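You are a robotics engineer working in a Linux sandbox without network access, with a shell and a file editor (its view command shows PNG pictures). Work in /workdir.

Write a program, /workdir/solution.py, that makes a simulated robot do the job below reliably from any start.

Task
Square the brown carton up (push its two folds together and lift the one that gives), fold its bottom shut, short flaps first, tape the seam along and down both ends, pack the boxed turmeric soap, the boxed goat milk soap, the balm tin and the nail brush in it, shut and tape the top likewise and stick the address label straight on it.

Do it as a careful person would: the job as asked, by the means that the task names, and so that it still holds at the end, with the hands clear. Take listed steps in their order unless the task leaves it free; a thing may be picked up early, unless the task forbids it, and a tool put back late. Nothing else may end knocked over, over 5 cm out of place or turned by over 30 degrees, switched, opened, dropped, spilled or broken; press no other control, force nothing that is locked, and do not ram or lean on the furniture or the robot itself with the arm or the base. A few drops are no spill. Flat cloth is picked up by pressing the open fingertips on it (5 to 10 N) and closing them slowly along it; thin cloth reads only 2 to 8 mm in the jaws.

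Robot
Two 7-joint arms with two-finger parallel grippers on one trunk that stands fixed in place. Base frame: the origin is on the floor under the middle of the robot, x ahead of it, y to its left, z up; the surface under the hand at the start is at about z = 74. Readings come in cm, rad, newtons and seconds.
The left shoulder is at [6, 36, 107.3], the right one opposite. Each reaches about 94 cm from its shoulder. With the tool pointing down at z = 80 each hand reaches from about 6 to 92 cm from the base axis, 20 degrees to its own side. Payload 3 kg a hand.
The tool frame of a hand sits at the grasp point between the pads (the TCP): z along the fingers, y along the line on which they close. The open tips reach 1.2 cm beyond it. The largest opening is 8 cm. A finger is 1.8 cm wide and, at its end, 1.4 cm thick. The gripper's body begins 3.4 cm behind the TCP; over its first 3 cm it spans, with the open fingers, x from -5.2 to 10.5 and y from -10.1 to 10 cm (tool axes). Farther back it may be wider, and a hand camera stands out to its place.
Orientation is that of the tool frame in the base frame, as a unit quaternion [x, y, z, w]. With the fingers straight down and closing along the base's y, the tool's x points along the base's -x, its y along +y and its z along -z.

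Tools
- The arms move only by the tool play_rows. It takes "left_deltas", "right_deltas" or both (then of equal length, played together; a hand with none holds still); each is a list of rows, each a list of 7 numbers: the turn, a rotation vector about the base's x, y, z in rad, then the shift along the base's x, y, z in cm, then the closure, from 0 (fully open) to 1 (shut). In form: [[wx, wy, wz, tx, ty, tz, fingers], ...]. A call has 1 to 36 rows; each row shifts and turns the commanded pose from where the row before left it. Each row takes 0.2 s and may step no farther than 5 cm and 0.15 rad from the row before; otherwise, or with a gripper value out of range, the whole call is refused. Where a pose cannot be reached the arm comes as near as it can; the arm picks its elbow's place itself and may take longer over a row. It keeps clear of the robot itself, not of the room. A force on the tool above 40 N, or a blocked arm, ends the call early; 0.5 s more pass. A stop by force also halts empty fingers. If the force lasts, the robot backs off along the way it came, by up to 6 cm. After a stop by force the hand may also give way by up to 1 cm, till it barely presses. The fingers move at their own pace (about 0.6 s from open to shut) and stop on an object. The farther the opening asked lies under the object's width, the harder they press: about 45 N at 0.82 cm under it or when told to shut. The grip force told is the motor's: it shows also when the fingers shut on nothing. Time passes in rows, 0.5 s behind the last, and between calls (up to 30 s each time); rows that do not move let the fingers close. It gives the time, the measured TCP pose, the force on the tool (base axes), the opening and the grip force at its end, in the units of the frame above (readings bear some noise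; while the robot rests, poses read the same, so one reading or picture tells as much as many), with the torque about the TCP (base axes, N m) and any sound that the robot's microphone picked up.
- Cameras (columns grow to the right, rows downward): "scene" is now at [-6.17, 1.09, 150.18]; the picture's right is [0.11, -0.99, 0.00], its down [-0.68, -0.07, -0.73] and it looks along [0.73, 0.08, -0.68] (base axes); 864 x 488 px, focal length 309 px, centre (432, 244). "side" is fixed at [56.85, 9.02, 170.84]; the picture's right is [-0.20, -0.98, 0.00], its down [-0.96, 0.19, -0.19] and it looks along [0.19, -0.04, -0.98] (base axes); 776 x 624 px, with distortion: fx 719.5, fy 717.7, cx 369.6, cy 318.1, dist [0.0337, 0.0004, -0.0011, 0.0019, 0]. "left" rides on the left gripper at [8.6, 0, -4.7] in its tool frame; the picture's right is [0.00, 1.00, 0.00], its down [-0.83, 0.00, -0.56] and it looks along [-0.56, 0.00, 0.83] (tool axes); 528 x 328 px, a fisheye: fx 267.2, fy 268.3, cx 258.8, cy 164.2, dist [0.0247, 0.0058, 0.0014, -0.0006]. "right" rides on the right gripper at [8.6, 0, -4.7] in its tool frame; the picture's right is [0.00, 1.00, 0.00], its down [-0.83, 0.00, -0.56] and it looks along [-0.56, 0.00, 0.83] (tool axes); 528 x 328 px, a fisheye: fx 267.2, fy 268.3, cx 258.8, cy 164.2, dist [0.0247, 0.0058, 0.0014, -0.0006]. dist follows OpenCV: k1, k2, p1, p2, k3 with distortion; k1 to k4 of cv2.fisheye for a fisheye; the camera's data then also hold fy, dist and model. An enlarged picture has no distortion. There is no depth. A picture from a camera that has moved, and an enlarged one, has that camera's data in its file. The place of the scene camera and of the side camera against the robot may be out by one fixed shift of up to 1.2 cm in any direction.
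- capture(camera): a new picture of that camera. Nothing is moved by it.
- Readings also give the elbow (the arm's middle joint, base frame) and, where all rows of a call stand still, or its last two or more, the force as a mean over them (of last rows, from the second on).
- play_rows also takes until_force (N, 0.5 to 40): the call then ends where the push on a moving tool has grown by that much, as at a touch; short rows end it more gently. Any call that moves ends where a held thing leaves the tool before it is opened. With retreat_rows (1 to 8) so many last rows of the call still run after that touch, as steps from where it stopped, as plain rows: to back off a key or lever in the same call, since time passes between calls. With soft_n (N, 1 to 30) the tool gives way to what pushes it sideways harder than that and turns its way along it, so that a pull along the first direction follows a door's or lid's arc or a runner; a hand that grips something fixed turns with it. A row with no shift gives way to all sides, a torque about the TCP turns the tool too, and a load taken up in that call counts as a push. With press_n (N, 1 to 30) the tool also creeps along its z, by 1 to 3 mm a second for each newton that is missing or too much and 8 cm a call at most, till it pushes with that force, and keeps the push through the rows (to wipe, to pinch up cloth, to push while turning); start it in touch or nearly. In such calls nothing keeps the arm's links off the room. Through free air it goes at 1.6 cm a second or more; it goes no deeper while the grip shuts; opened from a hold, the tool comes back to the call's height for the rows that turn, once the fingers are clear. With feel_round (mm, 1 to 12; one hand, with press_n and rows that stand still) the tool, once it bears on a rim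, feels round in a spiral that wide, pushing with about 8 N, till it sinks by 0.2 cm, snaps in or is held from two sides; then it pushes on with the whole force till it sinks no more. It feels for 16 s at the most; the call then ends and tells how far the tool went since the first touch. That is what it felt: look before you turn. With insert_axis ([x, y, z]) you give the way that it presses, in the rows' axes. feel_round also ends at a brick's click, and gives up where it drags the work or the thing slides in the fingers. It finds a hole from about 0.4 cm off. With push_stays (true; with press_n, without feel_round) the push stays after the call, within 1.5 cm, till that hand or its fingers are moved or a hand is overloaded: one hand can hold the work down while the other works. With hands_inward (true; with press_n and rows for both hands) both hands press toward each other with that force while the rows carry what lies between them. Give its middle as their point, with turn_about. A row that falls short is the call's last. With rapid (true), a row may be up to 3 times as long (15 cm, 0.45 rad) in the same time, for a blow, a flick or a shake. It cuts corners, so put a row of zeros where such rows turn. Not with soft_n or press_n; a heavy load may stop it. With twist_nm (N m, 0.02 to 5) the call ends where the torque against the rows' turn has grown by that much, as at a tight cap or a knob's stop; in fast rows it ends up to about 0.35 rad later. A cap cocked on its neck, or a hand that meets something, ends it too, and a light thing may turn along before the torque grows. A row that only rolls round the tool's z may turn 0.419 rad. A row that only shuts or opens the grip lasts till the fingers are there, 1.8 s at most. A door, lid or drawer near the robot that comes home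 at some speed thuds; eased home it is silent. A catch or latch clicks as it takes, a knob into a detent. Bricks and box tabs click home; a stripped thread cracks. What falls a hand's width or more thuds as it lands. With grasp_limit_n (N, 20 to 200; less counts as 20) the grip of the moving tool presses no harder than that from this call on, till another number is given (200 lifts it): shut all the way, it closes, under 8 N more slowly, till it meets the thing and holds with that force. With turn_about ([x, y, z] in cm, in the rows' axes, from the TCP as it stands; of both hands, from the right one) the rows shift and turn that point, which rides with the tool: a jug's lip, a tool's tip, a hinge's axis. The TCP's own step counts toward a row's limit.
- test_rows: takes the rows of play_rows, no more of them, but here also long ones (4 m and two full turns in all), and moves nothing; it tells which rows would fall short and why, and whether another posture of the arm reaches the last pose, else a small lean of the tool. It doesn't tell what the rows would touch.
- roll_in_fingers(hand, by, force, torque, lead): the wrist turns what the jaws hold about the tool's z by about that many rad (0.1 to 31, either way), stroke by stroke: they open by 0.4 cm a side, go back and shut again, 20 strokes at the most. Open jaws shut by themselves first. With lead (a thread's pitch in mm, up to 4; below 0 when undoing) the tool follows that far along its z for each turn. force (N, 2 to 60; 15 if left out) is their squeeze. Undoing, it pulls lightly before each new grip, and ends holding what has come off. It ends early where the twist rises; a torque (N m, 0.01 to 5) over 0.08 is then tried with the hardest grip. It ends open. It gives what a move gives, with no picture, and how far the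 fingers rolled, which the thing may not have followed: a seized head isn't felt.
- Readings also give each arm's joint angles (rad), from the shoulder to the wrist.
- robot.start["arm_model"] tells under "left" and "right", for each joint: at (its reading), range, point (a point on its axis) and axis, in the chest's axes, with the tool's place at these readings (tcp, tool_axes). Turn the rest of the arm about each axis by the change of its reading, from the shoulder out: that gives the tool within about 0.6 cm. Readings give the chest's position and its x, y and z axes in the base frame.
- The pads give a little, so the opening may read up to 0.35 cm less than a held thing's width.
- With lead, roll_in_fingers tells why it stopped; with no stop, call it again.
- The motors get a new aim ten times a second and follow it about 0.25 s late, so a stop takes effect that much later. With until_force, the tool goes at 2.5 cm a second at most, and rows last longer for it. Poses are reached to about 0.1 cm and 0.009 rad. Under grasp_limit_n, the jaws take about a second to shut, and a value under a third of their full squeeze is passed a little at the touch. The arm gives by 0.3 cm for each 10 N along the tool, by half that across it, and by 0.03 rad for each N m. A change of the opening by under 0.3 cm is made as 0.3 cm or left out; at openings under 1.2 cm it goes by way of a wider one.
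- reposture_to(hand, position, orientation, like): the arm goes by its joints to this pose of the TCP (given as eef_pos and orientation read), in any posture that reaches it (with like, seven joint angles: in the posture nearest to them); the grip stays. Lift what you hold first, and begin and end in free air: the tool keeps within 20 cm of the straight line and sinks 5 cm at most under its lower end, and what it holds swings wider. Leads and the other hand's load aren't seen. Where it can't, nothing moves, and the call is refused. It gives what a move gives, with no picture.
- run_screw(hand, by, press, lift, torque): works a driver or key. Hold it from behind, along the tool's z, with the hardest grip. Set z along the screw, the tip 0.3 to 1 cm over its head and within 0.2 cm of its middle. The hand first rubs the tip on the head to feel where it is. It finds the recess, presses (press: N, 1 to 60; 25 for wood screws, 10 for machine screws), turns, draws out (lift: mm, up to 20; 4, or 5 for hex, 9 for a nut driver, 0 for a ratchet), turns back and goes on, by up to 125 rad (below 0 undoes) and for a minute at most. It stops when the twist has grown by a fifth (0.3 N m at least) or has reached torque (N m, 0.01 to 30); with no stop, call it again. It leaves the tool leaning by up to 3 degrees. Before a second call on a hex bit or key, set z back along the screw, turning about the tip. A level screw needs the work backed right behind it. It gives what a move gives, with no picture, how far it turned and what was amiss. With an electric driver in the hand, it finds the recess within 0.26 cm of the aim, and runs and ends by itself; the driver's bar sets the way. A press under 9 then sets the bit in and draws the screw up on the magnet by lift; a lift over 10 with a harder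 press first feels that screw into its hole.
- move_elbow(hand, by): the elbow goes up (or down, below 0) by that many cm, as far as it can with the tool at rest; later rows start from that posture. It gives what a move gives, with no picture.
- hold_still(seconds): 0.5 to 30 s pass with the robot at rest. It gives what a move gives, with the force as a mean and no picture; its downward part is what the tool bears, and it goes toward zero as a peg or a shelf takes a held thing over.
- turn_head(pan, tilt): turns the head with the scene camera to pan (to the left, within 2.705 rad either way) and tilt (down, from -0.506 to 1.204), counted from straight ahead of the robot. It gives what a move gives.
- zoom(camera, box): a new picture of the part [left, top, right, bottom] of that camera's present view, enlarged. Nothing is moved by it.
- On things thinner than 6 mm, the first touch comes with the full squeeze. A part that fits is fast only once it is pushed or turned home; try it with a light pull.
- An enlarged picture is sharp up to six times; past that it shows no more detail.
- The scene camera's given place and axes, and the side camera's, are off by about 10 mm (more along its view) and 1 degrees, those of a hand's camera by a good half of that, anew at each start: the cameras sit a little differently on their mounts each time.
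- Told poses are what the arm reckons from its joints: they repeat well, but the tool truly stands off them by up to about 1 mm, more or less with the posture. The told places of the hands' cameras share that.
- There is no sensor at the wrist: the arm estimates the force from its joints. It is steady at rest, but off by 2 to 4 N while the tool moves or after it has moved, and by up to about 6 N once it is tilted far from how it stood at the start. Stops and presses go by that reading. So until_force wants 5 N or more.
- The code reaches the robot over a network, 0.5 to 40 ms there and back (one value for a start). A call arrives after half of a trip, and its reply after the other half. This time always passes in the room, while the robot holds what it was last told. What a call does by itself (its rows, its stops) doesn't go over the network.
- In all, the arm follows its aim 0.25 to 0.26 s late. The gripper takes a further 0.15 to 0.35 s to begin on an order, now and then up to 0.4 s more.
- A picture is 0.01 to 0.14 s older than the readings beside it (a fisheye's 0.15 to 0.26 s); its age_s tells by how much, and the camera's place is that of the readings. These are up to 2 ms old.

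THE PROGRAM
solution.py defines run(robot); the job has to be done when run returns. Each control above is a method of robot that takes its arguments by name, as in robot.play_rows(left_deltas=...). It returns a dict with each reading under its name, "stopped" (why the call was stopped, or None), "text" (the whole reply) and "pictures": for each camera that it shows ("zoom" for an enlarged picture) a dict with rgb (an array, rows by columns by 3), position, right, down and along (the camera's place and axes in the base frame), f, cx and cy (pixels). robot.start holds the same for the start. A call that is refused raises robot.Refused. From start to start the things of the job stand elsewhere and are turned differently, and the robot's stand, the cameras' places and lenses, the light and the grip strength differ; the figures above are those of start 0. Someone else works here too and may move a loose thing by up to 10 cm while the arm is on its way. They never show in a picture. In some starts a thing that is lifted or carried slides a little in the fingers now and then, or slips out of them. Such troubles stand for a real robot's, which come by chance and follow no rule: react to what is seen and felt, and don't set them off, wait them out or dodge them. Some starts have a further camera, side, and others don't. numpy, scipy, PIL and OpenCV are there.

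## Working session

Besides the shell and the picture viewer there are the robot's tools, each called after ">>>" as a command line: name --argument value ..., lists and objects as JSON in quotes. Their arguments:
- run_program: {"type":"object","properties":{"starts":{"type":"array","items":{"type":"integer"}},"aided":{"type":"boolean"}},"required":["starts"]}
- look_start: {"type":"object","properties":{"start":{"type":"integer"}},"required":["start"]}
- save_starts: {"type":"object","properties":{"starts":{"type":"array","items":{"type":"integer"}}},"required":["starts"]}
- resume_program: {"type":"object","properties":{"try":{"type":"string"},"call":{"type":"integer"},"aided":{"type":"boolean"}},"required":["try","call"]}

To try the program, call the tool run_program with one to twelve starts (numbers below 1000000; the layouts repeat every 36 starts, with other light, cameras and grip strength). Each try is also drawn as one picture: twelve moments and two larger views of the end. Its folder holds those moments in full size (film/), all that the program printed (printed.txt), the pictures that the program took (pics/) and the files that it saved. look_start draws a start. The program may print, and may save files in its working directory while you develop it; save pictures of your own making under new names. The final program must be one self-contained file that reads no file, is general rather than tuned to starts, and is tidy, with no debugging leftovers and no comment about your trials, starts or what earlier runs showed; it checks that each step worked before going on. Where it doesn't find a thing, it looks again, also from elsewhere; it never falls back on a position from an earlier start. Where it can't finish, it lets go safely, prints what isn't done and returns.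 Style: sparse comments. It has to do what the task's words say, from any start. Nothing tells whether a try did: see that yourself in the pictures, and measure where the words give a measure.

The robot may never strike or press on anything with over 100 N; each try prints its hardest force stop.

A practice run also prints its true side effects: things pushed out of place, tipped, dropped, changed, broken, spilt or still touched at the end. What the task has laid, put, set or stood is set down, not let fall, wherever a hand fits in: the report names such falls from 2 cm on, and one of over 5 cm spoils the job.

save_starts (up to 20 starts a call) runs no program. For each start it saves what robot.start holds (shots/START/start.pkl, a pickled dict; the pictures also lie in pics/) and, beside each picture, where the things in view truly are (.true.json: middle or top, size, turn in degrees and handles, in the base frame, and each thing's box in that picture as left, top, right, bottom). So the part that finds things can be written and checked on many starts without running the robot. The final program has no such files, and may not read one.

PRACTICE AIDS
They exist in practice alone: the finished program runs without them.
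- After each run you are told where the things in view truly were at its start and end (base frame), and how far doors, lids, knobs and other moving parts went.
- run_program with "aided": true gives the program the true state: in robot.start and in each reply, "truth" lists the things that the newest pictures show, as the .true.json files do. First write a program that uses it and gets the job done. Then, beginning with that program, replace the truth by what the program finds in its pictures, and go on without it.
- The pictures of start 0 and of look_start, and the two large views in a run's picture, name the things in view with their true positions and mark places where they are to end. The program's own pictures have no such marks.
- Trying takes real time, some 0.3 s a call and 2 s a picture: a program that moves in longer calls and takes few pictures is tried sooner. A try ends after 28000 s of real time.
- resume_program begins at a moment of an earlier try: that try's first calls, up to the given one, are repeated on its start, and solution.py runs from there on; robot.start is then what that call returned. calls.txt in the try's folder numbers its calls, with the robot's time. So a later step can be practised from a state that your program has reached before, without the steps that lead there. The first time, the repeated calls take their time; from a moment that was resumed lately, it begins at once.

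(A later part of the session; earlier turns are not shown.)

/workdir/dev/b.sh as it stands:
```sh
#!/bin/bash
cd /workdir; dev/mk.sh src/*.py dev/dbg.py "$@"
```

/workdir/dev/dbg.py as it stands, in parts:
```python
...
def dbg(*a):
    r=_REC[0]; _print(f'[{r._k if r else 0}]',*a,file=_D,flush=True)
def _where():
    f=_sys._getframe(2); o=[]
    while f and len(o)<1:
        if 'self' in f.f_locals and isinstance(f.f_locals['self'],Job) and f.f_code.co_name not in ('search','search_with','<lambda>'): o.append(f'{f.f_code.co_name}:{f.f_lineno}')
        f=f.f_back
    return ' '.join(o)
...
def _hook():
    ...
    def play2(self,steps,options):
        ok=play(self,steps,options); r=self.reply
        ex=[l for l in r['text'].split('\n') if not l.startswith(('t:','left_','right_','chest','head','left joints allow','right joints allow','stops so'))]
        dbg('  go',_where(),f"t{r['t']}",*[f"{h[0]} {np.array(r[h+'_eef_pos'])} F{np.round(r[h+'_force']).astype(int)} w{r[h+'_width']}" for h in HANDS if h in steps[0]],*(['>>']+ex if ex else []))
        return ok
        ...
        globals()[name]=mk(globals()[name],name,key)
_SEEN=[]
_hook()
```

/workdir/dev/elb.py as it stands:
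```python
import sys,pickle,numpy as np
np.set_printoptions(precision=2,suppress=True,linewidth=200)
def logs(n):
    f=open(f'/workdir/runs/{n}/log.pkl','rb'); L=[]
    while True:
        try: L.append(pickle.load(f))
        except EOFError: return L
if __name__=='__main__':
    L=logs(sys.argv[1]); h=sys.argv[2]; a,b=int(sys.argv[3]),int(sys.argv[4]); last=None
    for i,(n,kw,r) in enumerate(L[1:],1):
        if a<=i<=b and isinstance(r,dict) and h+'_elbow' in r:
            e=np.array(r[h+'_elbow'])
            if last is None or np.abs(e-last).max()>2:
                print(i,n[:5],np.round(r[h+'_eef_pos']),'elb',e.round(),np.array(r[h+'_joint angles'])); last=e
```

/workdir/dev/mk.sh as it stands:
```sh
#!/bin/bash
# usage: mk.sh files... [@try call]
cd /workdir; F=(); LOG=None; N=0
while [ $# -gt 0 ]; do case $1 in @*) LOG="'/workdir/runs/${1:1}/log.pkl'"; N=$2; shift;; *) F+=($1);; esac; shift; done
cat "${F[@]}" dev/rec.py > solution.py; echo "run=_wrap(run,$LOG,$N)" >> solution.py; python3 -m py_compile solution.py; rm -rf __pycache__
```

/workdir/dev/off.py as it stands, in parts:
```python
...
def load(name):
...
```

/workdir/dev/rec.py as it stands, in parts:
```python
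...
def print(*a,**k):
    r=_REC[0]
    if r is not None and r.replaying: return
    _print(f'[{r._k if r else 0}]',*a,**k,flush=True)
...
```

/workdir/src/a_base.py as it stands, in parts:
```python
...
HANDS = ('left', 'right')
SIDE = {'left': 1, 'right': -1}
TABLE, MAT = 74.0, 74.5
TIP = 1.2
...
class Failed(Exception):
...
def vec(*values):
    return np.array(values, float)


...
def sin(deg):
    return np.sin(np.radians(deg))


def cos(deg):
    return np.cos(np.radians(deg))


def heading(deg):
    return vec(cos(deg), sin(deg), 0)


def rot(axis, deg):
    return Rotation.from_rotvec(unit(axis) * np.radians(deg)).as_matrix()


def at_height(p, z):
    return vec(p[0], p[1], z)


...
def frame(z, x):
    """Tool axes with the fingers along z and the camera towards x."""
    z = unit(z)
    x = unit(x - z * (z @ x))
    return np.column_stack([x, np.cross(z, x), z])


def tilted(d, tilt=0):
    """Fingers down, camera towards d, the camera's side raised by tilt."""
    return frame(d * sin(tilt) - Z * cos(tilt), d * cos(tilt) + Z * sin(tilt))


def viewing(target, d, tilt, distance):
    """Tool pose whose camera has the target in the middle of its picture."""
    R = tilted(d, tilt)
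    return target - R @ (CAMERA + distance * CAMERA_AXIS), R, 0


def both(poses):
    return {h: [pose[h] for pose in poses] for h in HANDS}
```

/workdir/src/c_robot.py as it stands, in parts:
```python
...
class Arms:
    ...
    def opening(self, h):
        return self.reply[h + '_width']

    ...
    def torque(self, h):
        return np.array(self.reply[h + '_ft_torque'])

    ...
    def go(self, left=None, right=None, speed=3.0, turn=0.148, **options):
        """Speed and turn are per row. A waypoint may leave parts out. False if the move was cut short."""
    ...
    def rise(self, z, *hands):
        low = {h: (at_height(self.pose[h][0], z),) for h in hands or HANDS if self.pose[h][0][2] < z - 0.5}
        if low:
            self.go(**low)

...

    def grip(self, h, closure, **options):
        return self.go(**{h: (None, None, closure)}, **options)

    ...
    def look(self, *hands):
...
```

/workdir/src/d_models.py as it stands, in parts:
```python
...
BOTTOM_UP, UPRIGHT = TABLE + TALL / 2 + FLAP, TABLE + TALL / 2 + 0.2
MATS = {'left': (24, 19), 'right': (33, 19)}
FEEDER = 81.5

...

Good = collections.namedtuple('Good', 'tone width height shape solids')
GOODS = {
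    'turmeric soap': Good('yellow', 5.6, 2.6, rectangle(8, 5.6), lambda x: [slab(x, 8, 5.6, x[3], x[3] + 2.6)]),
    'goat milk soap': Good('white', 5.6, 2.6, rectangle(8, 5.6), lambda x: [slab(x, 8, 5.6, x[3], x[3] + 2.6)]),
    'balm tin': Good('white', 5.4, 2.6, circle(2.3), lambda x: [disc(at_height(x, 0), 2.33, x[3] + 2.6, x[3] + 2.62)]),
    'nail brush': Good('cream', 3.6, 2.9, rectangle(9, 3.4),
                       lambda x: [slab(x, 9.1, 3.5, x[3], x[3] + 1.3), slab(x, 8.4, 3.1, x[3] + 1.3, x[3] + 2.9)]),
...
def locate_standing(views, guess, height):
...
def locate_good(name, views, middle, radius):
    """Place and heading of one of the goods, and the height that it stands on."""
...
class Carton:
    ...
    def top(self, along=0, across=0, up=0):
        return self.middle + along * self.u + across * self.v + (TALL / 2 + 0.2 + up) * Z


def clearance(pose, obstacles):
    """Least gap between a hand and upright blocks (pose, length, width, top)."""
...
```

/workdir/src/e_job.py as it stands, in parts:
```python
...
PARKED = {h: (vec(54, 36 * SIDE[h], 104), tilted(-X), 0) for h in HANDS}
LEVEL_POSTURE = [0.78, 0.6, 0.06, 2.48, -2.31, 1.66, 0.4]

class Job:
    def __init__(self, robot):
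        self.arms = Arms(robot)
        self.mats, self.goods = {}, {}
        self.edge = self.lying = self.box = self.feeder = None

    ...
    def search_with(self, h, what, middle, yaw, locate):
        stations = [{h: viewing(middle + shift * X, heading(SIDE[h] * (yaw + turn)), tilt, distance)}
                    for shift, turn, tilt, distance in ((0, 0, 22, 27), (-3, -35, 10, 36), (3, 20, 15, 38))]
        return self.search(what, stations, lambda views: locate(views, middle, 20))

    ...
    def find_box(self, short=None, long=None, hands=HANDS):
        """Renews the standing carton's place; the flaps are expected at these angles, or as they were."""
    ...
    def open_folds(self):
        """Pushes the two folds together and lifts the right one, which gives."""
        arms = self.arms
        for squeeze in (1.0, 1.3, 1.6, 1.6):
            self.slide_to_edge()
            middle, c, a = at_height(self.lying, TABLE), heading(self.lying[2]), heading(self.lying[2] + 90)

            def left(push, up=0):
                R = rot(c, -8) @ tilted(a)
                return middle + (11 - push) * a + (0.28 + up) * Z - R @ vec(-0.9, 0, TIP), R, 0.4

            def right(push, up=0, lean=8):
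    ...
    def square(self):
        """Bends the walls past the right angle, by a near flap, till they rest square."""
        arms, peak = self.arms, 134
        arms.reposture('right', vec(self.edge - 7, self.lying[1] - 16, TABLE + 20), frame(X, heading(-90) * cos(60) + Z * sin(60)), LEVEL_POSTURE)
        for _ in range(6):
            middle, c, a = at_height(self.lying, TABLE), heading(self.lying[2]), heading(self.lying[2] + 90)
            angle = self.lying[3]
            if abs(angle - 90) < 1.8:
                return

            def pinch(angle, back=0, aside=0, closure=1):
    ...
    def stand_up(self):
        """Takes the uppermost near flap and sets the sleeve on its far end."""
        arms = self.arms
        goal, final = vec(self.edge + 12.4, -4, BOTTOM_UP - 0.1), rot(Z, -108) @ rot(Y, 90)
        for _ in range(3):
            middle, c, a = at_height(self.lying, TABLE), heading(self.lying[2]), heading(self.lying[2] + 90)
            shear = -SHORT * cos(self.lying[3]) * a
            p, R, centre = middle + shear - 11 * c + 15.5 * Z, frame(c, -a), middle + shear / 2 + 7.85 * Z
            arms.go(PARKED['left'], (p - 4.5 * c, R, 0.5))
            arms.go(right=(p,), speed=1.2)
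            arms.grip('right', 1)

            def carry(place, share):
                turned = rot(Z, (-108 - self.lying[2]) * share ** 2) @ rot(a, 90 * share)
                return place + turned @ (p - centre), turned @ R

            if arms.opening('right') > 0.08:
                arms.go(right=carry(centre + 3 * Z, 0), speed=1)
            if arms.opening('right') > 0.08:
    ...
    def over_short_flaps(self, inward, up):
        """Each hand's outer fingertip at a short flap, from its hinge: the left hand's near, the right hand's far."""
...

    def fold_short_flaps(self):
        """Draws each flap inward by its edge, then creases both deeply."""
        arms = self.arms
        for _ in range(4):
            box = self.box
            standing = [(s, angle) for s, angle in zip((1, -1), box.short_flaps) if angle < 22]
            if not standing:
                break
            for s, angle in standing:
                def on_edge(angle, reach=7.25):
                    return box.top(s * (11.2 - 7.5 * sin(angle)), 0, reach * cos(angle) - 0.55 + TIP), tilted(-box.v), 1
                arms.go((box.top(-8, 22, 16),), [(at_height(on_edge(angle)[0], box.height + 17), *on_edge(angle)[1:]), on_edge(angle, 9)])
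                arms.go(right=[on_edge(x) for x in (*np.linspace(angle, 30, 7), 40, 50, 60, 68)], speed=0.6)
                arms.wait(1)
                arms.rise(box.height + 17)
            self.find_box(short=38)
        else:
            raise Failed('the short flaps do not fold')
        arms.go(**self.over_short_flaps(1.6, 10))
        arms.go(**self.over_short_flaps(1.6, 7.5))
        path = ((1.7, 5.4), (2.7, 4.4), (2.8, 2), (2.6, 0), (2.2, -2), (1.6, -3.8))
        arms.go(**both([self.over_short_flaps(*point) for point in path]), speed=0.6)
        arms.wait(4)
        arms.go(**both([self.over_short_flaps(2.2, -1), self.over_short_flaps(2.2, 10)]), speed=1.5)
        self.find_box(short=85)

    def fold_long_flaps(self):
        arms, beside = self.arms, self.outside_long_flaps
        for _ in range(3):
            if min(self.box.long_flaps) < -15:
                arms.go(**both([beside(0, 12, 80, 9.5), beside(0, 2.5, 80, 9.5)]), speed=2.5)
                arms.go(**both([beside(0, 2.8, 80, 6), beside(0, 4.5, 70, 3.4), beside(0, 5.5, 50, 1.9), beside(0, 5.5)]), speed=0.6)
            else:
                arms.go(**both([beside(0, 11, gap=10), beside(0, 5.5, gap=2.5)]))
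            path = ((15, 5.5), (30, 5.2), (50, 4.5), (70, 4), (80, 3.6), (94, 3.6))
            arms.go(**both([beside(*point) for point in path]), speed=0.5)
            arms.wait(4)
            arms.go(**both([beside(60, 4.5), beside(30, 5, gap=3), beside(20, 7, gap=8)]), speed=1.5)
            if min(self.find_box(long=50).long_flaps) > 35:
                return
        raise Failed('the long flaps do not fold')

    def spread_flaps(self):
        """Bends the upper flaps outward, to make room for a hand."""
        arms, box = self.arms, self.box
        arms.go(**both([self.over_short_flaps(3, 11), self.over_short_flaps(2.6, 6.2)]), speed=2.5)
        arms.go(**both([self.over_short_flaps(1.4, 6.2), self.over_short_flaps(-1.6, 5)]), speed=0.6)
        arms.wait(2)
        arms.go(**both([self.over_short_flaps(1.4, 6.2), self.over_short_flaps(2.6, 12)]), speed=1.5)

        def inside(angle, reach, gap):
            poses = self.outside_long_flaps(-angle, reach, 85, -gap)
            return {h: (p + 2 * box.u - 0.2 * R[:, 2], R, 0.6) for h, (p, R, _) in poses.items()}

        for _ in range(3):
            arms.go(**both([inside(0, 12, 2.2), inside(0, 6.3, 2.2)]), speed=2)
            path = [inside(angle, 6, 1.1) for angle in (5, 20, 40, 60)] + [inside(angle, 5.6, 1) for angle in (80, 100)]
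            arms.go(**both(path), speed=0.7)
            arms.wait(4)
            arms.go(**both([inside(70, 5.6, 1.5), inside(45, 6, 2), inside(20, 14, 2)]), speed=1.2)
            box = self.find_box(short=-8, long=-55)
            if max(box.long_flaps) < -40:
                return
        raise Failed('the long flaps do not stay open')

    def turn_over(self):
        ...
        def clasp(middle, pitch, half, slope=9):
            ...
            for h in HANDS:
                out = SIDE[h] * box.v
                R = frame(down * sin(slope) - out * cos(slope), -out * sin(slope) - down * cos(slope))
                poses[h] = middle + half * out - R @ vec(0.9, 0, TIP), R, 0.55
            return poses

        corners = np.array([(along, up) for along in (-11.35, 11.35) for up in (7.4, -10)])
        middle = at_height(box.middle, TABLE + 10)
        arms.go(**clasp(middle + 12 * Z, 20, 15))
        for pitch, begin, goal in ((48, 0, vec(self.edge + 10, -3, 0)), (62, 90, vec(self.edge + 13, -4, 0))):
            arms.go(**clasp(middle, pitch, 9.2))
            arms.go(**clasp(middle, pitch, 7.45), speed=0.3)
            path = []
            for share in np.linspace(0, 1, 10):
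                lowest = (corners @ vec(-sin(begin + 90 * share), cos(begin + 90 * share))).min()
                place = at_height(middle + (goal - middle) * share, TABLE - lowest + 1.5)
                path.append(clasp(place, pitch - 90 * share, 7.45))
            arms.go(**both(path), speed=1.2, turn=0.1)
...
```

```bash
cd /workdir && ls shots | wc -l && python3 - <<'E'
import json,glob,numpy as np
for s in range(0,36,2):
    T={}
    for f in glob.glob(f'shots/{s}/pics/*.true.json'):
        j=json.load(open(f)); j=j if isinstance(j,list) else j.get('things',j)
        for t in j: T.setdefault(t['name'],t)
    o=f'{s:2d} '
    for k in ('goods mat','turmeric','goat','balm','brush','address','gun'):
        t=[t for n,t in T.items() if k in n and 'goal' not in n]
        o+=f"{k[:3]} {t[0]['centre'][0]:.0f},{t[0]['centre'][1]:.0f},{t[0]['yaw']:.0f} | " if t else '- | '
    print(o)
print([ (n,{k:v for k,v in t.items() if k!='box'}) for n,t in T.items() if 'goal' in n or 'feed' in n or 'address' in n or 'inside' in n])
print(list(T))
E
```

```text
36
 0 goo 69,29,-94 | tur 63,23,-92 | goa 64,35,-87 | bal 73,22,-94 | bru 74,34,-100 | add 85,22,-94 | gun 74,-39,19 | 
 2 goo 67,29,-90 | tur 62,23,-87 | goa 62,35,-83 | bal 72,22,-90 | bru 72,34,-96 | add 84,22,-100 | - | 
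 4 goo 68,30,-89 | tur 63,24,-87 | goa 63,36,-82 | bal 73,23,-89 | bru 73,35,-95 | add 86,23,-84 | - | 
 6 goo 67,31,-93 | tur 61,25,-90 | goa 62,37,-85 | bal 71,24,-93 | bru 72,36,-99 | add 87,25,-96 | - | 
 8 - | tur 62,24,-96 | goa 64,36,-91 | bal 72,22,-98 | bru 74,34,-104 | add 86,24,-95 | gun 74,-33,5 | 
10 goo 68,31,-101 | tur 62,26,-99 | goa 64,38,-94 | bal 72,23,-101 | bru 74,35,-107 | add 87,22,-85 | - | 
12 goo 68,28,-93 | tur 63,23,-91 | goa 63,35,-86 | bal 72,22,-93 | bru 74,34,-99 | add 85,21,-102 | - | 
14 goo 67,30,-93 | tur 62,24,-90 | goa 62,36,-85 | bal 72,23,-93 | bru 73,35,-99 | add 85,23,-112 | - | 
16 goo 66,29,-91 | tur 61,24,-89 | goa 61,36,-84 | bal 71,23,-91 | bru 72,35,-97 | add 87,24,-100 | - | 
18 - | tur 63,23,-90 | goa 63,35,-85 | bal 73,22,-93 | bru 74,34,-99 | add 87,25,-95 | - | 
20 goo 68,30,-98 | tur 62,25,-96 | goa 64,37,-91 | bal 72,23,-98 | bru 74,35,-104 | add 89,25,-108 | - | 
22 goo 66,30,-92 | tur 60,24,-89 | goa 61,36,-85 | bal 70,23,-92 | bru 71,35,-98 | add 85,23,-108 | - | 
24 goo 67,30,-93 | tur 61,24,-91 | goa 62,36,-86 | bal 71,23,-93 | bru 72,35,-99 | add 84,21,-90 | gun 72,-36,-2 | 
26 goo 69,29,-98 | tur 63,24,-96 | goa 65,36,-91 | bal 73,22,-98 | bru 75,34,-104 | add 88,23,-93 | - | 
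28 goo 67,30,-99 | tur 61,25,-97 | goa 63,37,-92 | bal 70,23,-99 | bru 73,35,-105 | add 86,21,-100 | gun 74,-37,1 | 
30 - | tur 65,22,-83 | goa 64,34,-78 | bal 75,22,-85 | bru 74,34,-91 | add 86,23,-96 | gun 74,-37,23 | 
32 - | tur 62,22,-87 | goa 62,34,-83 | bal 72,22,-90 | bru 73,34,-96 | add 86,24,-81 | - | 
34 goo 67,29,-90 | tur 62,23,-87 | goa 62,35,-83 | bal 72,22,-90 | bru 72,34,-96 | add 85,24,-90 | - | 
[('brown carton inside', {'name': 'brown carton inside', 'top': [67.3, 3.0, 81.8], 'size': [20.8, 13.8], 'yaw': -90.0}), ('address label', {'name': 'address label', 'centre': [85.4, 24.5, 81.5], 'size': [7.6, 11.4, 0.0], 'yaw': -90.0, 'tilt': 0, 'foot_top_z': [81.4, 81.6]})]
['brown carton', 'boxed turmeric soap', 'brown carton inside', 'boxed goat milk soap', 'balm tin', 'nail brush', 'address label', 'goods mat', 'brown carton back bottom flap', 'brown carton front bottom flap', 'brown carton back wall', 'brown carton left bottom flap', 'brown carton left wall', 'brown carton back top flap']
```

```bash
cd /workdir && grep -rh -o "goal of [a-z ]*" runs/05*/printed.txt runs/*/calls.txt start0/pics/*.json 2>/dev/null | sort | uniq -c | head; ls start0/pics pics 2>/dev/null | head -20; grep -E "^\[[0-9]+\] +->|grip t|\[ *-?[0-9.]+ +-?[0-9.]+ +-?[0-9.]+ +-?[0-9.]+ +-?[0-9.]+ +-?[0-9.]+ +-?[0-9.]+ *\] [0-9]" runs/056_start26/printed.txt | cut -c1-160 | head -20
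```

```text
pics:

start0/pics:
000_left.json
000_left.png
000_right.json
000_right.png
000_scene.json
000_scene.png
000_side.json
000_side.png
[55] grip t 364.9 | l [62.66 23.73 76.41] F [-0.2  1.7  0.5] w 5.6 
[55] [-0.32  0.71  0.46  2.06  0.31  0.48  1.23] 20.4
[63]    -> -0.32357306111908923 -3.0492294885951146 75.7 -108.0 0
[68] grip t 390.0 | l [64.34 35.66 76.32] F [-1.   0.5  0.7] w 5.6 
[68] [-0.44  0.7   0.39  2.02  0.26  0.55  1.19] 19.5
[76]    -> -0.26417021556112513 -3.555659446180185 78.3 -108.0 0
[82] grip t 419.4 | l [72.41 21.81 76.64] F [-0.4  0.3 -3.1] w 5.25 
[82] [-0.28  0.88  0.49  1.77 -0.98  0.45 -2.26] 16.5
[89]    -> -0.10905073100583702 4.380708611408329 75.7 -27.0 0
[95] grip t 446.1 | l [74.52 33.65 76.54] F [-0.5  2.6  1.9] w 3.63 
[95] [-0.09  0.98  0.1   1.34  0.14  1.07  1.24] 19.0
[102]    -> -0.2854697017305038 -2.1956791772465083 81.0 -107.0 0
```

View /workdir/start0/pics/000_side.png

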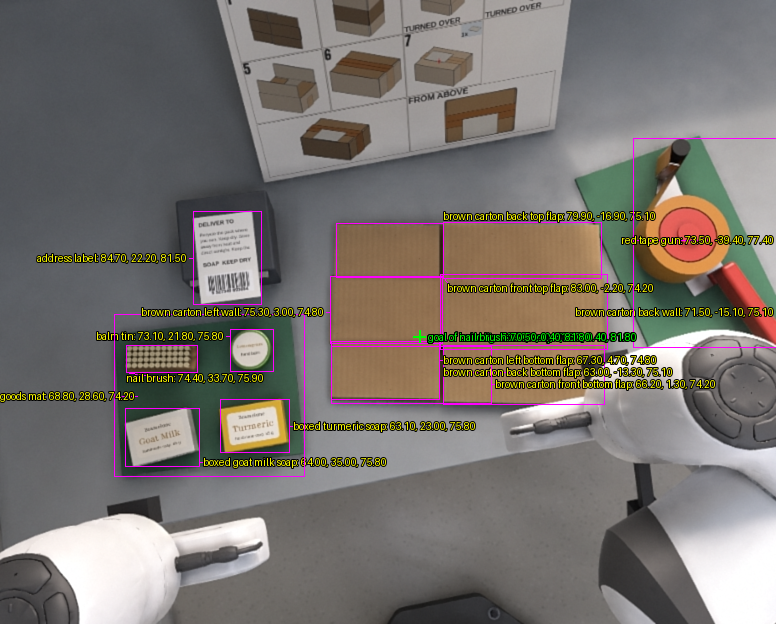

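```bash
cd /workdir && python3 - <<'E'
import sys; sys.path.insert(0,'dev')
from elb import *
for n in ('047_start26','056_start26','060_start26'):
    try: L=logs(n)
    except Exception as e: print(n,e); continue
    print(n,len(L)); last=None
    for i,(nm,kw,r) in enumerate(L[1:],1):
        if isinstance(r,dict) and 'left_elbow' in r:
            e=np.array(r['left_elbow'])
            if e[1]>41 and (last is None or np.abs(e-last).max()>3): print(' ',i,np.round(r['left_eef_pos']),e.round(),np.array(r['left_joint angles'])); last=e
E
```

```text
047_start26 179
  156 [72. 10. 94.] [ 34.  42. 123.] [-0.38  0.86  0.67  1.56  0.83  1.1   0.66]
  157 [70.  6. 84.] [ 36.  43. 117.] [-0.4   1.09  0.79  1.63  0.97  0.81 -0.09]
  166 [67.  7. 86.] [ 35.  47. 118.] [-0.56  1.07  0.9   1.82  1.05  0.75 -0.42]
056_start26 254
  3 [69. 11. 94.] [ 35.  44. 121.] [-0.43  0.93  0.68  1.56  0.91  1.27  0.56]
  4 [68.  6. 84.] [ 37.  43. 114.] [-0.38  1.17  0.72  1.52  0.91  1.11 -0.05]
  15 [67.  5. 88.] [ 36.  42. 118.] [-0.36  1.03  0.7   1.57  0.92  1.15  0.46]
  65 [64. 36. 80.] [ 29.  44. 129.] [-0.47  0.61  0.41  2.05  0.27  0.61  1.2 ]
060_start26 51
```

```bash
cd /workdir && python3 - <<'E'
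import re
p='src/c_robot.py'; s=open(p).read()
s=s.replace('''    def grip(self, h, closure, **options):''','''    def raise_elbow(self):
        """Keeps the left elbow off the wall beside the table."""
        self.reply = self.robot.move_elbow(hand='left', by=15)

    def grip(self, h, closure, **options):''')
open(p,'w').write(s)
p='src/e_job.py'; s=open(p).read()
s=s.replace("for squeeze in (1.0, 1.3, 1.6, 1.6):","for squeeze in (1.3, 1.5, 1.7, 1.7):")
s=s.replace("arms, peak = self.arms, 134","arms, peak = self.arms, 135")
s=s.replace("goal, final = vec(self.edge + 12.4, -4, BOTTOM_UP - 0.1), rot(Z, -108) @ rot(Y, 90)","goal = vec(self.edge + 12.4, -4, BOTTOM_UP - 0.1)")
s=s.replace('''    def fold_short_flaps(self):
        """Draws''','''    def circle_round(self, poses):
        """Takes both hands between the carton's sides and its ends without their meeting."""
        box, arms = self.box, self.arms
        wide = {h: (box.top(-9 * SIDE[h], 13 * SIDE[h], 14), tilted(SIDE[h] * box.v)) for h in HANDS}
        arms.go(**both([wide, poses]))

    def fold_short_flaps(self):
        """Draws''')
s=s.replace('''        arms.go(**self.over_short_flaps(1.6, 10))
''','''        self.circle_round(self.over_short_flaps(1.6, 10))
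''')
s=s.replace('''self.over_short_flaps(2.2, 10)]), speed=1.5)
        self.find_box(short=85)''','''self.over_short_flaps(2.2, 10)]), speed=1.5)
        self.circle_round({h: () for h in HANDS})
        self.find_box(short=85)''')
s=s.replace('''        for _ in range(3):
            if min(self.box.long_flaps) < -15:
                arms.go(**both([beside(0, 12, 80, 9.5), beside(0, 2.5, 80, 9.5)]), speed=2.5)
''','''        for _ in range(3):
            arms.raise_elbow()
            if min(self.box.long_flaps) < -15:
                arms.go(**beside(0, 12, 80, 9.5))
                arms.raise_elbow()
                arms.go(**beside(0, 2.5, 80, 9.5), speed=2)
''')
s=s.replace('''                arms.go(**both([beside(0, 11, gap=10), beside(0, 5.5, gap=2.5)]))
''','''                arms.go(**beside(0, 11, gap=10))
                arms.raise_elbow()
                arms.go(**beside(0, 5.5, gap=2.5))
''')
s=s.replace('''        arms.go(**both([self.over_short_flaps(3, 11), self.over_short_flaps(2.6, 6.2)]), speed=2.5)
''','''        self.circle_round(self.over_short_flaps(3, 11))
        arms.go(**self.over_short_flaps(2.6, 6.2), speed=2)
''')
s=s.replace('''self.over_short_flaps(2.6, 12)]), speed=1.5)

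''','''self.over_short_flaps(2.6, 12)]), speed=1.5)
        self.circle_round({h: () for h in HANDS})

''')
s=s.replace('''        arms.go(**clasp(middle + 12 * Z, 20, 15))
''','''        arms.raise_elbow()
        arms.go(**clasp(middle + 12 * Z, 20, 15))
        arms.raise_elbow()
''')
open(p,'w').write(s.rstrip('\n')+'\n')
E
cat > src/f_job.py <<'E'

    # ---- taping

    def take_gun(self):
        arms, place = self.arms, at_height(self.mats['right'], 77)
        for _ in range(5):
            gun = self.search_with('right', 'tape gun', place, 170, locate_gun)
            p, R = at_height(gun, 77.4), tilted(-heading(gun[2]))
            arms.go(right=(p + 7 * Z, R, 0.2))
            seen, share = fit(gun_solids, gun, (1, 1, 5), arms.look('right'), 'red', (8, 5, 3, 3))
            if share > 0.5 and np.linalg.norm(seen[:2] - gun[:2]) < 1:
                p, R = at_height(seen, 77.4), tilted(-heading(seen[2]))
                self.gun_place = self.gun_place or (p, R)
                arms.go(right=[(p + 4 * Z, R), (p,)], speed=1.2, until_force=12)
                arms.grip('right', 1)
                arms.go(right=[(p + 2 * Z,), (p + 4 * Z,)], speed=0.6)
                if self.holds('right', HANDLE):
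                    return
                arms.go(right=[(p + 0.3 * Z,), *[(None, None, 0.2)] * 4], speed=1)
            arms.rise(TABLE + 18, 'right')
        raise Failed('the tape gun cannot be taken')

    def holds(self, h, width):
        return abs(self.arms.opening(h) - width) < 0.45

    def return_gun(self):
        arms, (p, R) = self.arms, self.gun_place
        arms.go(right=[(vec(60, -38, 96), tilted(-X)), (p + 5 * Z, R)], speed=2.5, turn=0.12)
        arms.go(right=(p + 0.05 * Z,), speed=0.6, until_force=10)
        arms.go(right=[(None, None, 0.2)] * 5)
        arms.rise(TABLE + 22, 'right')

    def gun_at(self, along, up, slope):
        """The right hand's pose with the gun's roller there and its handle raised by slope."""
        box = self.box
        nose, face = box.u * cos(slope) - Z * sin(slope), box.u * sin(slope) + Z * cos(slope)
        return box.top(along, 0, up) - 19.5 * nose + 3.45 * face, frame(box.v, -nose)

    def meet_wall(self, side, start, up, slope):
        """Feels with the roller for the far (1) or near (-1) wall; gives where it bears on it."""
        arms, twists = self.arms, []
        for along in np.arange(start, 10.8, -0.25):
            arms.go(right=self.gun_at(side * along, up, slope), speed=0.3)
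            twists.append(-side * arms.torque('right') @ self.box.v)
            if twists[-1] - min(twists) > (0.45 if side > 0 else 0.4):
                return side * along
        raise Failed('the tape gun does not meet the wall')

    def tape(self):
        """Lays one strip up the far wall, along the seam and down the near wall, while the left hand holds the flaps."""
        arms, gun = self.arms, self.gun_at

        def astride(up):
            R = rot(box.v, -35) @ tilted(-box.u)
            return box.top(-3, 0, up) - R @ vec(0.9, 0, TIP), R, 0

        def aside(along, across, up):
            R = frame(-box.v * cos(55) - Z * sin(55), box.v * sin(55) - Z * cos(55))
            return box.top(along, across, up) - R @ vec(0.9, 0, TIP), R, 0.5

        self.take_gun()
        arms.go(right=(vec(60, -36, 104),), speed=2)
        box = self.find_box(hands=('left',))
        p, R = gun(15, 3, 88)
        arms.go(astride(8), (p - 18 * box.v, R), speed=2.5, turn=0.12)
        arms.go(astride(-1.2), speed=0.6)
        arms.go(right=[(p,), gun(14.5, -5, 94)], speed=1.5)
        arms.heard.clear()
        far = self.meet_wall(1, 13.2, -5, 94)
        arms.go(right=gun(far, -1, 94), speed=0.4)
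        arms.go(right=[gun(far, -0.3, 94), gun(far - 0.2, 0.4, 94), gun(far - 0.7, 0.7, 92), gun(10, 0.8, 90)], speed=0.3)
        arms.go(right=gun(6, 0.75, 88), speed=0.5)
        arms.go(astride(2), speed=0.7)
        arms.go([(astride(4)[0] + 6 * box.v - box.u,), aside(-2, 11, 4), aside(0, 5.8, 1.5)])
        arms.go(aside(0, 5.8, -0.8), speed=0.5)
        arms.go(right=[gun(0, 0.75, 80), gun(-5, 0.75, 72), gun(-10, 0.75, 60)], speed=0.8)
        arms.go(right=[gun(-11.3, 0.8, 62), gun(-12.4, 1, 58), gun(-13.3, 0.3, 45), gun(-13.6, -1, 28)], speed=0.6, turn=0.06)
        near = self.meet_wall(-1, 13.3, -1, 28)
        for up, slope in ((-4, 28), (-7, 28), (-7, 40), (-7, 44), (-7, 47), (-7, 50), (-7, 53)):
            arms.go(right=gun(near - 0.3 * (slope > 28), up, slope), speed=0.5, turn=0.05)
            if 'snap' in arms.heard:
                break
        arms.go(right=gun(-16, up + 1, slope), speed=0.6)
        p, R = gun(-16, -2, slope)
        arms.go([aside(0, 7, 3), aside(-3, 16, 10)], (p - 14 * box.v + 5 * box.u, R), speed=2)
        self.return_gun()
        if not {'rip', 'snap'} <= arms.heard or min(self.find_box(long=90).long_flaps) < 75:
            raise Failed('the tape does not hold the flaps')

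    # ---- packing

    def find_good(self, name):
        middle = at_height(self.mats['left'], MAT + 2)
        return self.search_with('left', name, middle, 200, lambda *where: locate_good(name, *where))

    def grasp(self, name, x, tilt):
        """The way of taking one of the goods that keeps the hand farthest from the things round it."""
        good, box = GOODS[name], self.box
        obstacles = [(self.feeder, 12, 11.8, FEEDER), (box.x, 25, 29, box.height + 10), (vec(60, 72, 0), 80, 40, 200)]
        obstacles += [(other, 8.4, 5.6, MAT + 2.9) for key, other in self.goods.items() if key != name]
        p = at_height(x, x[3] + good.height - good.depth)
        yaws = range(0, 300, 15) if name == 'balm tin' else [yaw for yaw in x[2] + np.arange(-180, 361, 180) if -10 < yaw < 300]
        options = [(p, rot(heading(yaw), lean) @ tilted(heading(yaw), tilt), 1 - min(good.width + 2.2, 8) / 8)
                   for yaw in yaws for lean in (0, 10, -10, 18, -18)]
        scores = [min(clearance(pose, obstacles), 1.5) - 0.04 * abs(np.degrees(np.arcsin(pose[1][2, 1]))) for pose in options]
        return options[np.argmax(scores)]

    def take_good(self, name, tilt):
        arms, good = self.arms, GOODS[name]
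        for _ in range(5):
            x = self.goods[name] = self.find_good(name)
            p, R, closure = self.grasp(name, x, tilt)
            arms.go([(p + 14 * Z, R, closure), (p + 7 * Z,)])
            seen, share = fit(good.solids, x, (0.6, 0.6, 5, 0.2), arms.look('left'), good.tone, (8, 5, 3, 3))
            if share > 0.4 and np.linalg.norm(seen[:2] - x[:2]) < 1:
                arms.go([(p + 4 * Z,), (p,)], speed=1, until_force=10)
                arms.grip('left', 1, grasp_limit_n=20)
                arms.go((p + 3 * Z,), speed=1)
                if self.holds('left', good.width):
                    return
                arms.go([(p + 0.3 * Z,), *[(None, None, closure)] * 4], speed=1)
            arms.rise(TABLE + 20, 'left')
        raise Failed(f'the {name} cannot be taken')

    def pack(self):
        """Stacks the soaps and the brush against the right wall and stands the tin beside them."""
        arms = self.arms
        arms.go(PARKED['left'], viewing(self.box.top(), -self.box.v, -20, 38))
        arms.raise_elbow()
        label = self.find_label()
        self.feeder = label[:3] + np.r_[2.6 * heading(label[2])[:2], 0]
        for name in GOODS:
            self.goods[name] = self.find_good(name)
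        for name, across, base, tilt in PACKING:
            good = GOODS[name]
            for _ in range(4):
                self.take_good(name, tilt)
                arms.rise(95.5, 'left')
                box = self.box
                R = tilted(np.sign(across) * box.v, tilt)
                arms.go((at_height(box.top(0, across), 95.5), R))
                seen, share = locate_standing(arms.look(*HANDS), box.x, box.height)
                if self.holds('left', good.width):
                    break
            else:
                raise Failed(f'the {name} slips')
            del self.goods[name]
            p = at_height(box.top(0, across), base + good.height - good.depth)
            arms.go((at_height(p, 89),), speed=2)
            arms.go((p,), speed=1, until_force=8)
            if 'soap' in name:
                arms.go((arms.pose['left'][0] - 1.2 * box.v,), speed=0.4)
            arms.go([(None, None, 1 - min(good.width + 2.2, 8) / 8)] * 4)
            arms.go([(arms.pose['left'][0] + 4 * Z,), (at_height(p, 98),)], speed=1.5)
        arms.grip('left', 0, grasp_limit_n=200)
        self.find_box()

    # ---- labelling

    def find_label(self):
        return self.search_with('left', 'label', vec(self.mats['left'][0] + 18, self.mats['left'][1] - 7, FEEDER), 180, locate_label)

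    def label(self):
        """Peels the label off its feeder, lays it on the left half of the top and presses it on."""
        arms = self.arms

        def pinching(tip, ahead, slope, closure=1):
            R = frame(ahead * cos(slope) - Z * sin(slope), np.cross(ahead, Z))
            return tip - TIP * R[:, 2], R, closure

        def pressing(along, up, lean=1, across=3.85):
            R = frame(lean * (0.5 * box.v - 0.2 * box.u) - Z, box.u)
            return box.top(along, across, up + 0.7) - TIP * R[:, 2], R, 1

        arms.go(right=PARKED['right'])
        for _ in range(3):
            x = self.find_label()
            e = heading(x[2])

            def peeling(ahead, up, closure=1):
                return pinching(at_height(x, FEEDER + up) + (ahead - 5.7) * e, e, 44, closure)

            arms.go([peeling(-4, 8, 0.6), peeling(-2, 0.2, 0.6)])
            arms.go(peeling(1.55, 0.2, 0.6), speed=0.7)
            arms.go([peeling(1.55, 0.2, 0.8)] * 3 + [peeling(1.9, 1.3, 0.8)], speed=0.4)
            arms.go(peeling(2, 1.7))
            arms.grip('left', 1)
            arms.go([peeling(*point) for point in ((2.7, 4), (3, 7), (2, 10), (-4, 14))], speed=0.8)
            arms.look('left')
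            break
        box = self.find_box(hands=('right',))
        arms.go(pinching(box.top(-1, 3.85, 14), box.u, 40), (box.top(8, -14, 14), tilted(box.u)), speed=2)
        arms.look(*HANDS)
        path = ((-1, 8, 45), (-1.5, 6.5, 45), (-3, 4, 47), (-3.6, 2.05, 47))
        arms.go([pinching(box.top(along, 3.85, up), box.u, slope) for along, up, slope in path], speed=0.6)
        arms.go(right=[pressing(8, 8, across=-4), pressing(4.2, 3)])
        arms.go(right=pressing(4.2, -0.7), speed=0.5)
        p, R, _ = arms.pose['left']
        apart = R[:, 1] * np.sign(R[2, 1])
        arms.go([(p + apart / 2, R, 0.87), (p + apart, R, 0.75)], speed=0.3)
        arms.go((p + apart - 5 * box.u + 0.5 * Z,), speed=0.4)
        arms.go((p + 8 * (Z + box.v - box.u),))
        arms.go(PARKED['left'], pressing(4.2, 2))
        for along in (0, -3.8):
            arms.go(right=[pressing(along, 2, 0), pressing(along, 0.5, 0)], speed=1)
            arms.go(right=[pressing(along, -1.1, 0)] * 3 + [pressing(along, 2, 0)], speed=0.5)
        arms.rise(box.height + 20)
        self.find_box()
E
python3 - <<'E'
p='/workdir/src/d_models.py'; s=open(p).read()
s=s.replace("Good = collections.namedtuple('Good', 'tone width height shape solids')","Good = collections.namedtuple('Good', 'tone width height depth shape solids')")
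s=s.replace("Good('yellow', 5.6, 2.6,","Good('yellow', 5.6, 2.6, 0.6,").replace("Good('white', 5.6, 2.6,","Good('white', 5.6, 2.6, 0.6,").replace("Good('white', 5.4, 2.6,","Good('white', 5.3, 2.6, 0.2,").replace("Good('cream', 3.6, 2.9,","Good('cream', 3.6, 2.9, 0.6,")
s=s.replace("FEEDER = 81.5","FEEDER, HANDLE = 81.5, 2.2")
open(p,'w').write(s)
p='/workdir/src/e_job.py'; s=open(p).read()
s=s.replace("LEVEL_POSTURE =","PACKING = (('turmeric soap', -2.5, 74.7, 25), ('goat milk soap', -2.5, 77.3, 22), ('balm tin', 4, 74.9, 15), ('nail brush', -2.2, 79.8, 15))\nLEVEL_POSTURE =")
s=s.replace("self.box = self.feeder = None","self.box = self.feeder = self.gun_place = None")
open(p,'w').write(s)
p='/workdir/dev/dbg.py'; s=open(p).read()
s=s.replace('''w{r[h+'_width']}" for h''','''w{r[h+'_width']}"+(f" e{r['left_elbow'][1]:.0f}" if h=='left' else f" M{np.round(r['right_ft_torque'],1)}" if 'tape' in _where() or 'meet' in _where() else '') for h''')
s=s.replace("_SEEN=[]\n","""_fit=fit
def fit(*a,**k):
    x,q=_fit(*a,**k)
    if isinstance(_sys._getframe(1).f_locals.get('self'),Job): dbg('FIT',(lambda:_where())(),x,'%.2f'%q)
    return x,q
_SEEN=[]
""")
open(p,'w').write(s)
E
cat > dev/e.py <<'E'
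def run(robot):
    job=Job(robot)
    for step in (job.survey,job.open_folds,job.square,job.stand_up,job.fold_short_flaps,job.fold_long_flaps,job.tape,job.turn_over,job.spread_flaps,job.pack,job.fold_short_flaps,job.fold_long_flaps,job.tape,job.label):
        try: step()
        except Failed as e: print(step.__name__,e); return
        dbg('DONE',step.__name__,job.arms.reply['t'])
    job.arms.go(**PARKED)
E
dev/b.sh dev/e.py
```

```text
(no output)
```

>>> run_program --starts '[21]' --aided true

```text
start 21: the program crashed; ended at 173 s after 99 calls; force stops 0; side effects: none; picture: runs/063_start21/film.png
truly, at the start (base frame, cm): brown carton middle [69.4, 2.1, 74.2], turned -90.0 degrees; boxed turmeric soap middle [63.3, 23.2, 75.8], turned -83.0 degrees; brown carton inside top [65.2, 2.1, 81.8], turned -90.0 degrees; boxed goat milk soap middle [62.3, 35.2, 75.8], turned -78.0 degrees; balm tin middle [73.3, 23.6, 75.8], turned -85.0 degrees; nail brush middle [72.7, 35.6, 75.9], turned -91.0 degrees; address label middle [87.8, 22.9, 81.5], turned -95.0 degrees; brown carton back wall middle [69.3, -12.9, 75.1], turned to 178.0 degrees (shut 90.0, open 0.0); brown carton back bottom flap middle [60.7, -12.8, 75.1], turned to 0.0 degrees (shut 90.0, open 0.0); brown carton back top flap middle [78.0, -12.9, 75.1], turned to 0.0 degrees (shut 90.0, open 0.0); goods mat middle [67.9, 29.7, 74.2], turned -85.0 degrees; brown carton front bottom flap middle [60.8, 2.1, 74.2], turned to 0.0 degrees (shut 90.0, open 0.0); red tape gun middle [72.5, -40.5, 77.4], turned 17.0 degrees; brown carton front top flap middle [78.0, 2.1, 74.2], turned to 0.0 degrees (shut 90.0, open 0.0); brown carton left wall middle [69.4, 5.6, 74.8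], turned to 2.0 degrees (shut 90.0, open 0.0); brown carton left bottom flap middle [61.2, 5.6, 74.8], turned to 0.0 degrees (shut 90.0, open 0.0)
truly, at the end (base frame, cm): brown carton middle [66.6, 3.8, 86.4], turned 163.0 degrees; boxed turmeric soap middle [63.3, 23.2, 75.8], turned -83.0 degrees; brown carton inside top [64.4, -3.6, 90.6], turned 163.0 degrees; boxed goat milk soap middle [62.3, 35.2, 75.8], turned -78.0 degrees; balm tin middle [73.3, 23.6, 75.8], turned -85.0 degrees; nail brush middle [72.7, 35.6, 75.9], turned -91.0 degrees; address label middle [87.8, 22.9, 81.5], turned -95.0 degrees; brown carton right bottom flap middle [57.2, -1.5, 90.7], turned to 92.1 degrees (shut 90.0, open 0.0); brown carton left bottom flap middle [71.4, -5.7, 90.7], turned to 91.5 degrees (shut 90.0, open 0.0); brown carton right wall middle [53.6, -0.4, 86.4], turned to 89.4 degrees (shut 90.0, open 0.0); brown carton left wall middle [75.0, -6.8, 86.4], turned to 89.4 degrees (shut 90.0, open 0.0); brown carton front bottom flap middle [66.6, 3.8, 95.0], turned to 0.3 degrees (shut 90.0, open 0.0); brown carton back bottom flap middle [62.1, -10.9, 95.0], turned to 0.0 degrees (shut 90.0, open 0.0); brown carton back wall middle [62.1, -10.9, 86.4], turned to 90.6 degrees (shut 90.0, open 0.0); brown carton right top flap middle [53.6, -0.4, 78.2], turned to 0.0 degrees (shut 90.0, open 0.0); brown carton left top flap middle [75.0, -6.8, 78.2], turned to -0.0 degrees (shut 90.0, open 0.0)
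truly, parts that move: brown carton back wall turns from 90 (shut) to 0 (open) degrees: 178 at the start, 45 to 178 on the way, 90.6 at the end; brown carton back bottom flap turns from 90 (shut) to 0 (open) degrees: 0 at the start, -1.9 to 0.8 on the way, 0 at the end; brown carton back top flap turns from 90 (shut) to 0 (open) degrees: 0 at the start, -0.1 to 0.5 on the way, 0.3 at the end; brown carton front bottom flap turns from 90 (shut) to 0 (open) degrees: 0 at the start, 0 to 0.3 on the way, 0.3 at the end; brown carton front top flap turns from 90 (shut) to 0 (open) degrees: 0 at the start, 0 to 1 on the way, 1 at the end; brown carton left wall turns from 90 (shut) to 0 (open) degrees: 2 at the start, 2 to 135 on the way, 89.4 at the end; brown carton left bottom flap turns from 90 (shut) to 0 (open) degrees: 0 at the start, 0 to 155.7 on the way, 91.5 at the end; brown carton left top flap turns from 90 (shut) to 0 (open) degrees: 0 at the start, 0 to 0 on the way, -0 at the end
Traceback (most recent call last):
  File "solution.py", line 1190, in run
    _REC[0]=_Rec(robot,log,n); fn(_REC[0])
                               ~~^^^^^^^^^
  File "solution.py", line 1141, in run
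    try: step()
         ~~~~^^
  File "solution.py", line 801, in fold_short_flaps
    self.circle_round({h: () for h in HANDS})
    ~~~~~~~~~~~~~~~~~^^^^^^^^^^^^^^^^^^^^^^^^
  File "solution.py", line 775, in circle_round
    arms.go(**both([wide, poses]))
    ~~~~~~~^^^^^^^^^^^^^^^^^^^^^^^
  File "solution.py", line 348, in go
    axes(h, begin[h] + share * change[h]), goal[h][2]) for h in paths})
                                           ~~~~~~~^^^
IndexError: tuple index out of range
```

```bash
cd /workdir && python3 - <<'E'
p='src/e_job.py'; s=open(p).read()
s=s.replace("def circle_round(self, poses):","def circle_round(self, *poses):").replace("arms.go(**both([wide, poses]))","arms.go(**both([wide, *poses]))").replace("self.circle_round({h: () for h in HANDS})","self.circle_round()")
open(p,'w').write(s)
E
grep -E "SEE|>>|DONE" runs/063_start21/dbg.txt | cut -c1-250; tail -8 runs/063_start21/dbg.txt | cut -c1-200; dev/b.sh dev/e.py @063_start21 99
```

```text
[30] DONE survey 29.2
[34] SEE find_lying:584 lying [69.42  2.08 -0.14  2.8 ] 0.91 | TRUE mid [69.35 -5.4  74.6 ] front [69.4, 2.1, 74.2] yaw -90.0 tilt 0 th 2.0 kB0 kT0 fB0 fT0 lB0 lT0 rB-0 rT-0
[46] SEE find_lying:584 lying [62.4   2.78  0.17  2.79] 0.89 | TRUE mid [62.4  -4.7  74.65] front [62.4, 2.8, 74.2] yaw -90.0 tilt 0 th 2.0 kB0 kT0 fB0 fT0 lB0 lT0
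[59] SEE find_lying:584 lying [62.32  2.46  0.41 20.96] 0.93 | TRUE mid [62.35 -4.45 76.95] front [62.3, 2.6, 74.2] yaw -90.0 tilt 0 th 20.2 kB0 kT0 fB0 fT0 lB0 lT0 rB-0 rT-0
[59] DONE open_folds 72.9
[70] SEE view_end:715 lying [62.23 -0.55  0.72 90.53] 0.98 | TRUE mid [62.3  -0.45 81.85] front [62.3, -0.5, 74.2] yaw -89.0 tilt 0 th 90.3 kB0 kT0 fB0 lB0 lT0 rB0 rT-0
[70] DONE square 109.7
[82] SEE find_box:594 standing [ 65.75  -3.93 -17.76  91.81   0.19  -0.03   2.89   1.55] 0.87 | TRUE mid [65.75 -4.   86.4 ] front [68.3, 3.2, 86.4] yaw 162.0 tilt 90 th 87.6 kB0 kT-0 fB0 fT0 lB0 rB0
[82] DONE stand_up 132.2
[94] SEE find_box:594 standing [ 64.39  -3.47 -17.06  91.3   36.81  37.55   0.81   0.85] 0.80 | TRUE mid [64.4  -3.55 86.4 ] front [66.8, 3.8, 86.4] yaw 163.0 tilt 90 th 88.4 kB0 kT0 fB0 fT1 lB35 rB30
[88]   go fold_short_flaps:789 t150.9 r [61.66 -2.46 94.89] F[ 1  0 -1] w0.0
[90]   go fold_short_flaps:791 t154.3 r [ 61.67  -2.53 103.44] F[ 1  0 -1] w0.0
[91]   go find_box:594 t156.0 l [ 68.55   4.55 107.29] F[ 0 -1 -1] w0.0 e31 r [ 63.05 -12.16 107.5 ] F[2 1 0] w0.0
[94] SEE find_box:594 standing [ 64.39  -3.47 -17.06  91.3   36.81  37.55   0.81   0.85] 0.80 | TRUE mid [64.4  -3.55 86.4 ] front [66.8, 3.8, 86.4] yaw 163.0 tilt 90 th 88.4 kB0 kT0 fB0 fT1 lB35 rB30
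[95]   go circle_round:775 t160.2 l [ 51.3    0.57 100.86] F[ 1 -1  1] w7.96 e31 r [ 77.35  -7.38 102.18] F[ 0 -2 -1] w8.01
[96]   go fold_short_flaps:796 t161.1 l [51.31  0.59 98.33] F[ 2  0 -3] w7.96 e31 r [77.42 -7.38 99.75] F[ 0  0 -2] w8.01
[97]   go fold_short_flaps:798 t166.4 l [51.35  0.49 87.19] F[ 5 -2  2] w8.01 e30 r [77.28 -7.26 88.55] F[-2  2  3] w8.01
[99]   go fold_short_flaps:800 t173.4 l [ 51.83   0.38 100.85] F[ 2  0 -2] w7.96 e31 r [ 76.8   -7.16 102.27] F[ 1 -1 -1] w8.01
```

>>> resume_program --try "063_start21" --call 99 --aided true

```text
start 21: the program ran to its end; ended at 391 s after 97 calls; force stops 0; side effects: none; picture: runs/064_start21/film.png
truly, at the start (base frame, cm): brown carton middle [69.4, 2.1, 74.2], turned -90.0 degrees; boxed turmeric soap middle [63.3, 23.2, 75.8], turned -83.0 degrees; brown carton inside top [65.2, 2.1, 81.8], turned -90.0 degrees; boxed goat milk soap middle [62.3, 35.2, 75.8], turned -78.0 degrees; balm tin middle [73.3, 23.6, 75.8], turned -85.0 degrees; nail brush middle [72.7, 35.6, 75.9], turned -91.0 degrees; address label middle [87.8, 22.9, 81.5], turned -95.0 degrees; brown carton back wall middle [69.3, -12.9, 75.1], turned to 178.0 degrees (shut 90.0, open 0.0); brown carton back bottom flap middle [60.7, -12.8, 75.1], turned to 0.0 degrees (shut 90.0, open 0.0); brown carton back top flap middle [78.0, -12.9, 75.1], turned to 0.0 degrees (shut 90.0, open 0.0); goods mat middle [67.9, 29.7, 74.2], turned -85.0 degrees; brown carton front bottom flap middle [60.8, 2.1, 74.2], turned to 0.0 degrees (shut 90.0, open 0.0); red tape gun middle [72.5, -40.5, 77.4], turned 17.0 degrees; brown carton front top flap middle [78.0, 2.1, 74.2], turned to 0.0 degrees (shut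 90.0, open 0.0); brown carton left wall middle [69.4, 5.6, 74.8], turned to 2.0 degrees (shut 90.0, open 0.0); brown carton left bottom flap middle [61.2, 5.6, 74.8], turned to 0.0 degrees (shut 90.0, open 0.0)
truly, at the end (base frame, cm): brown carton middle [51.9, 45.6, 0.2], turned 114.0 degrees; boxed turmeric soap middle [63.2, 23.2, 75.8], turned -81.0 degrees; brown carton inside top [55.7, 47.4, 7.8], turned 114.0 degrees; boxed goat milk soap middle [62.3, 35.2, 75.8], turned -78.0 degrees; balm tin middle [73.3, 23.6, 75.8], turned -85.0 degrees; nail brush middle [72.7, 35.6, 75.9], turned -91.0 degrees; address label middle [87.8, 22.9, 81.5], turned -95.0 degrees; label feeder middle [90.4, 22.7, 77.7], turned -95.0 degrees; red tape gun middle [72.3, -40.3, 77.4], turned 16.0 degrees; tape mat middle [73.0, -39.8, 74.2], turned -83.0 degrees; goods mat middle [67.9, 29.7, 74.2], turned -85.0 degrees; carton leaflet middle [104.4, -8.2, 87.3], turned -86.0 degrees
truly, parts that move: brown carton back wall turns from 90 (shut) to 0 (open) degrees: 178 at the start, 45 to 178 on the way, 92.3 at the end; brown carton back bottom flap turns from 90 (shut) to 0 (open) degrees: 0 at the start, -1.9 to 90.4 on the way, 90.3 at the end; brown carton back top flap turns from 90 (shut) to 0 (open) degrees: 0 at the start, -0.3 to 11.7 on the way, 1.4 at the end; brown carton front bottom flap turns from 90 (shut) to 0 (open) degrees: 0 at the start, 0 to 90.4 on the way, 90.3 at the end; brown carton front top flap turns from 90 (shut) to 0 (open) degrees: 0 at the start, 0 to 5.1 on the way, 1.3 at the end; brown carton left wall turns from 90 (shut) to 0 (open) degrees: 2 at the start, 2 to 135 on the way, 87.7 at the end; brown carton left bottom flap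 turns from 90 (shut) to 0 (open) degrees: 0 at the start, 0 to 155.7 on the way, 91.2 at the end; brown carton left top flap turns from 90 (shut) to 0 (open) degrees: 0 at the start, 0 to 0 on the way, -0 at the end
[196] turn_over the carton cannot be seen
```

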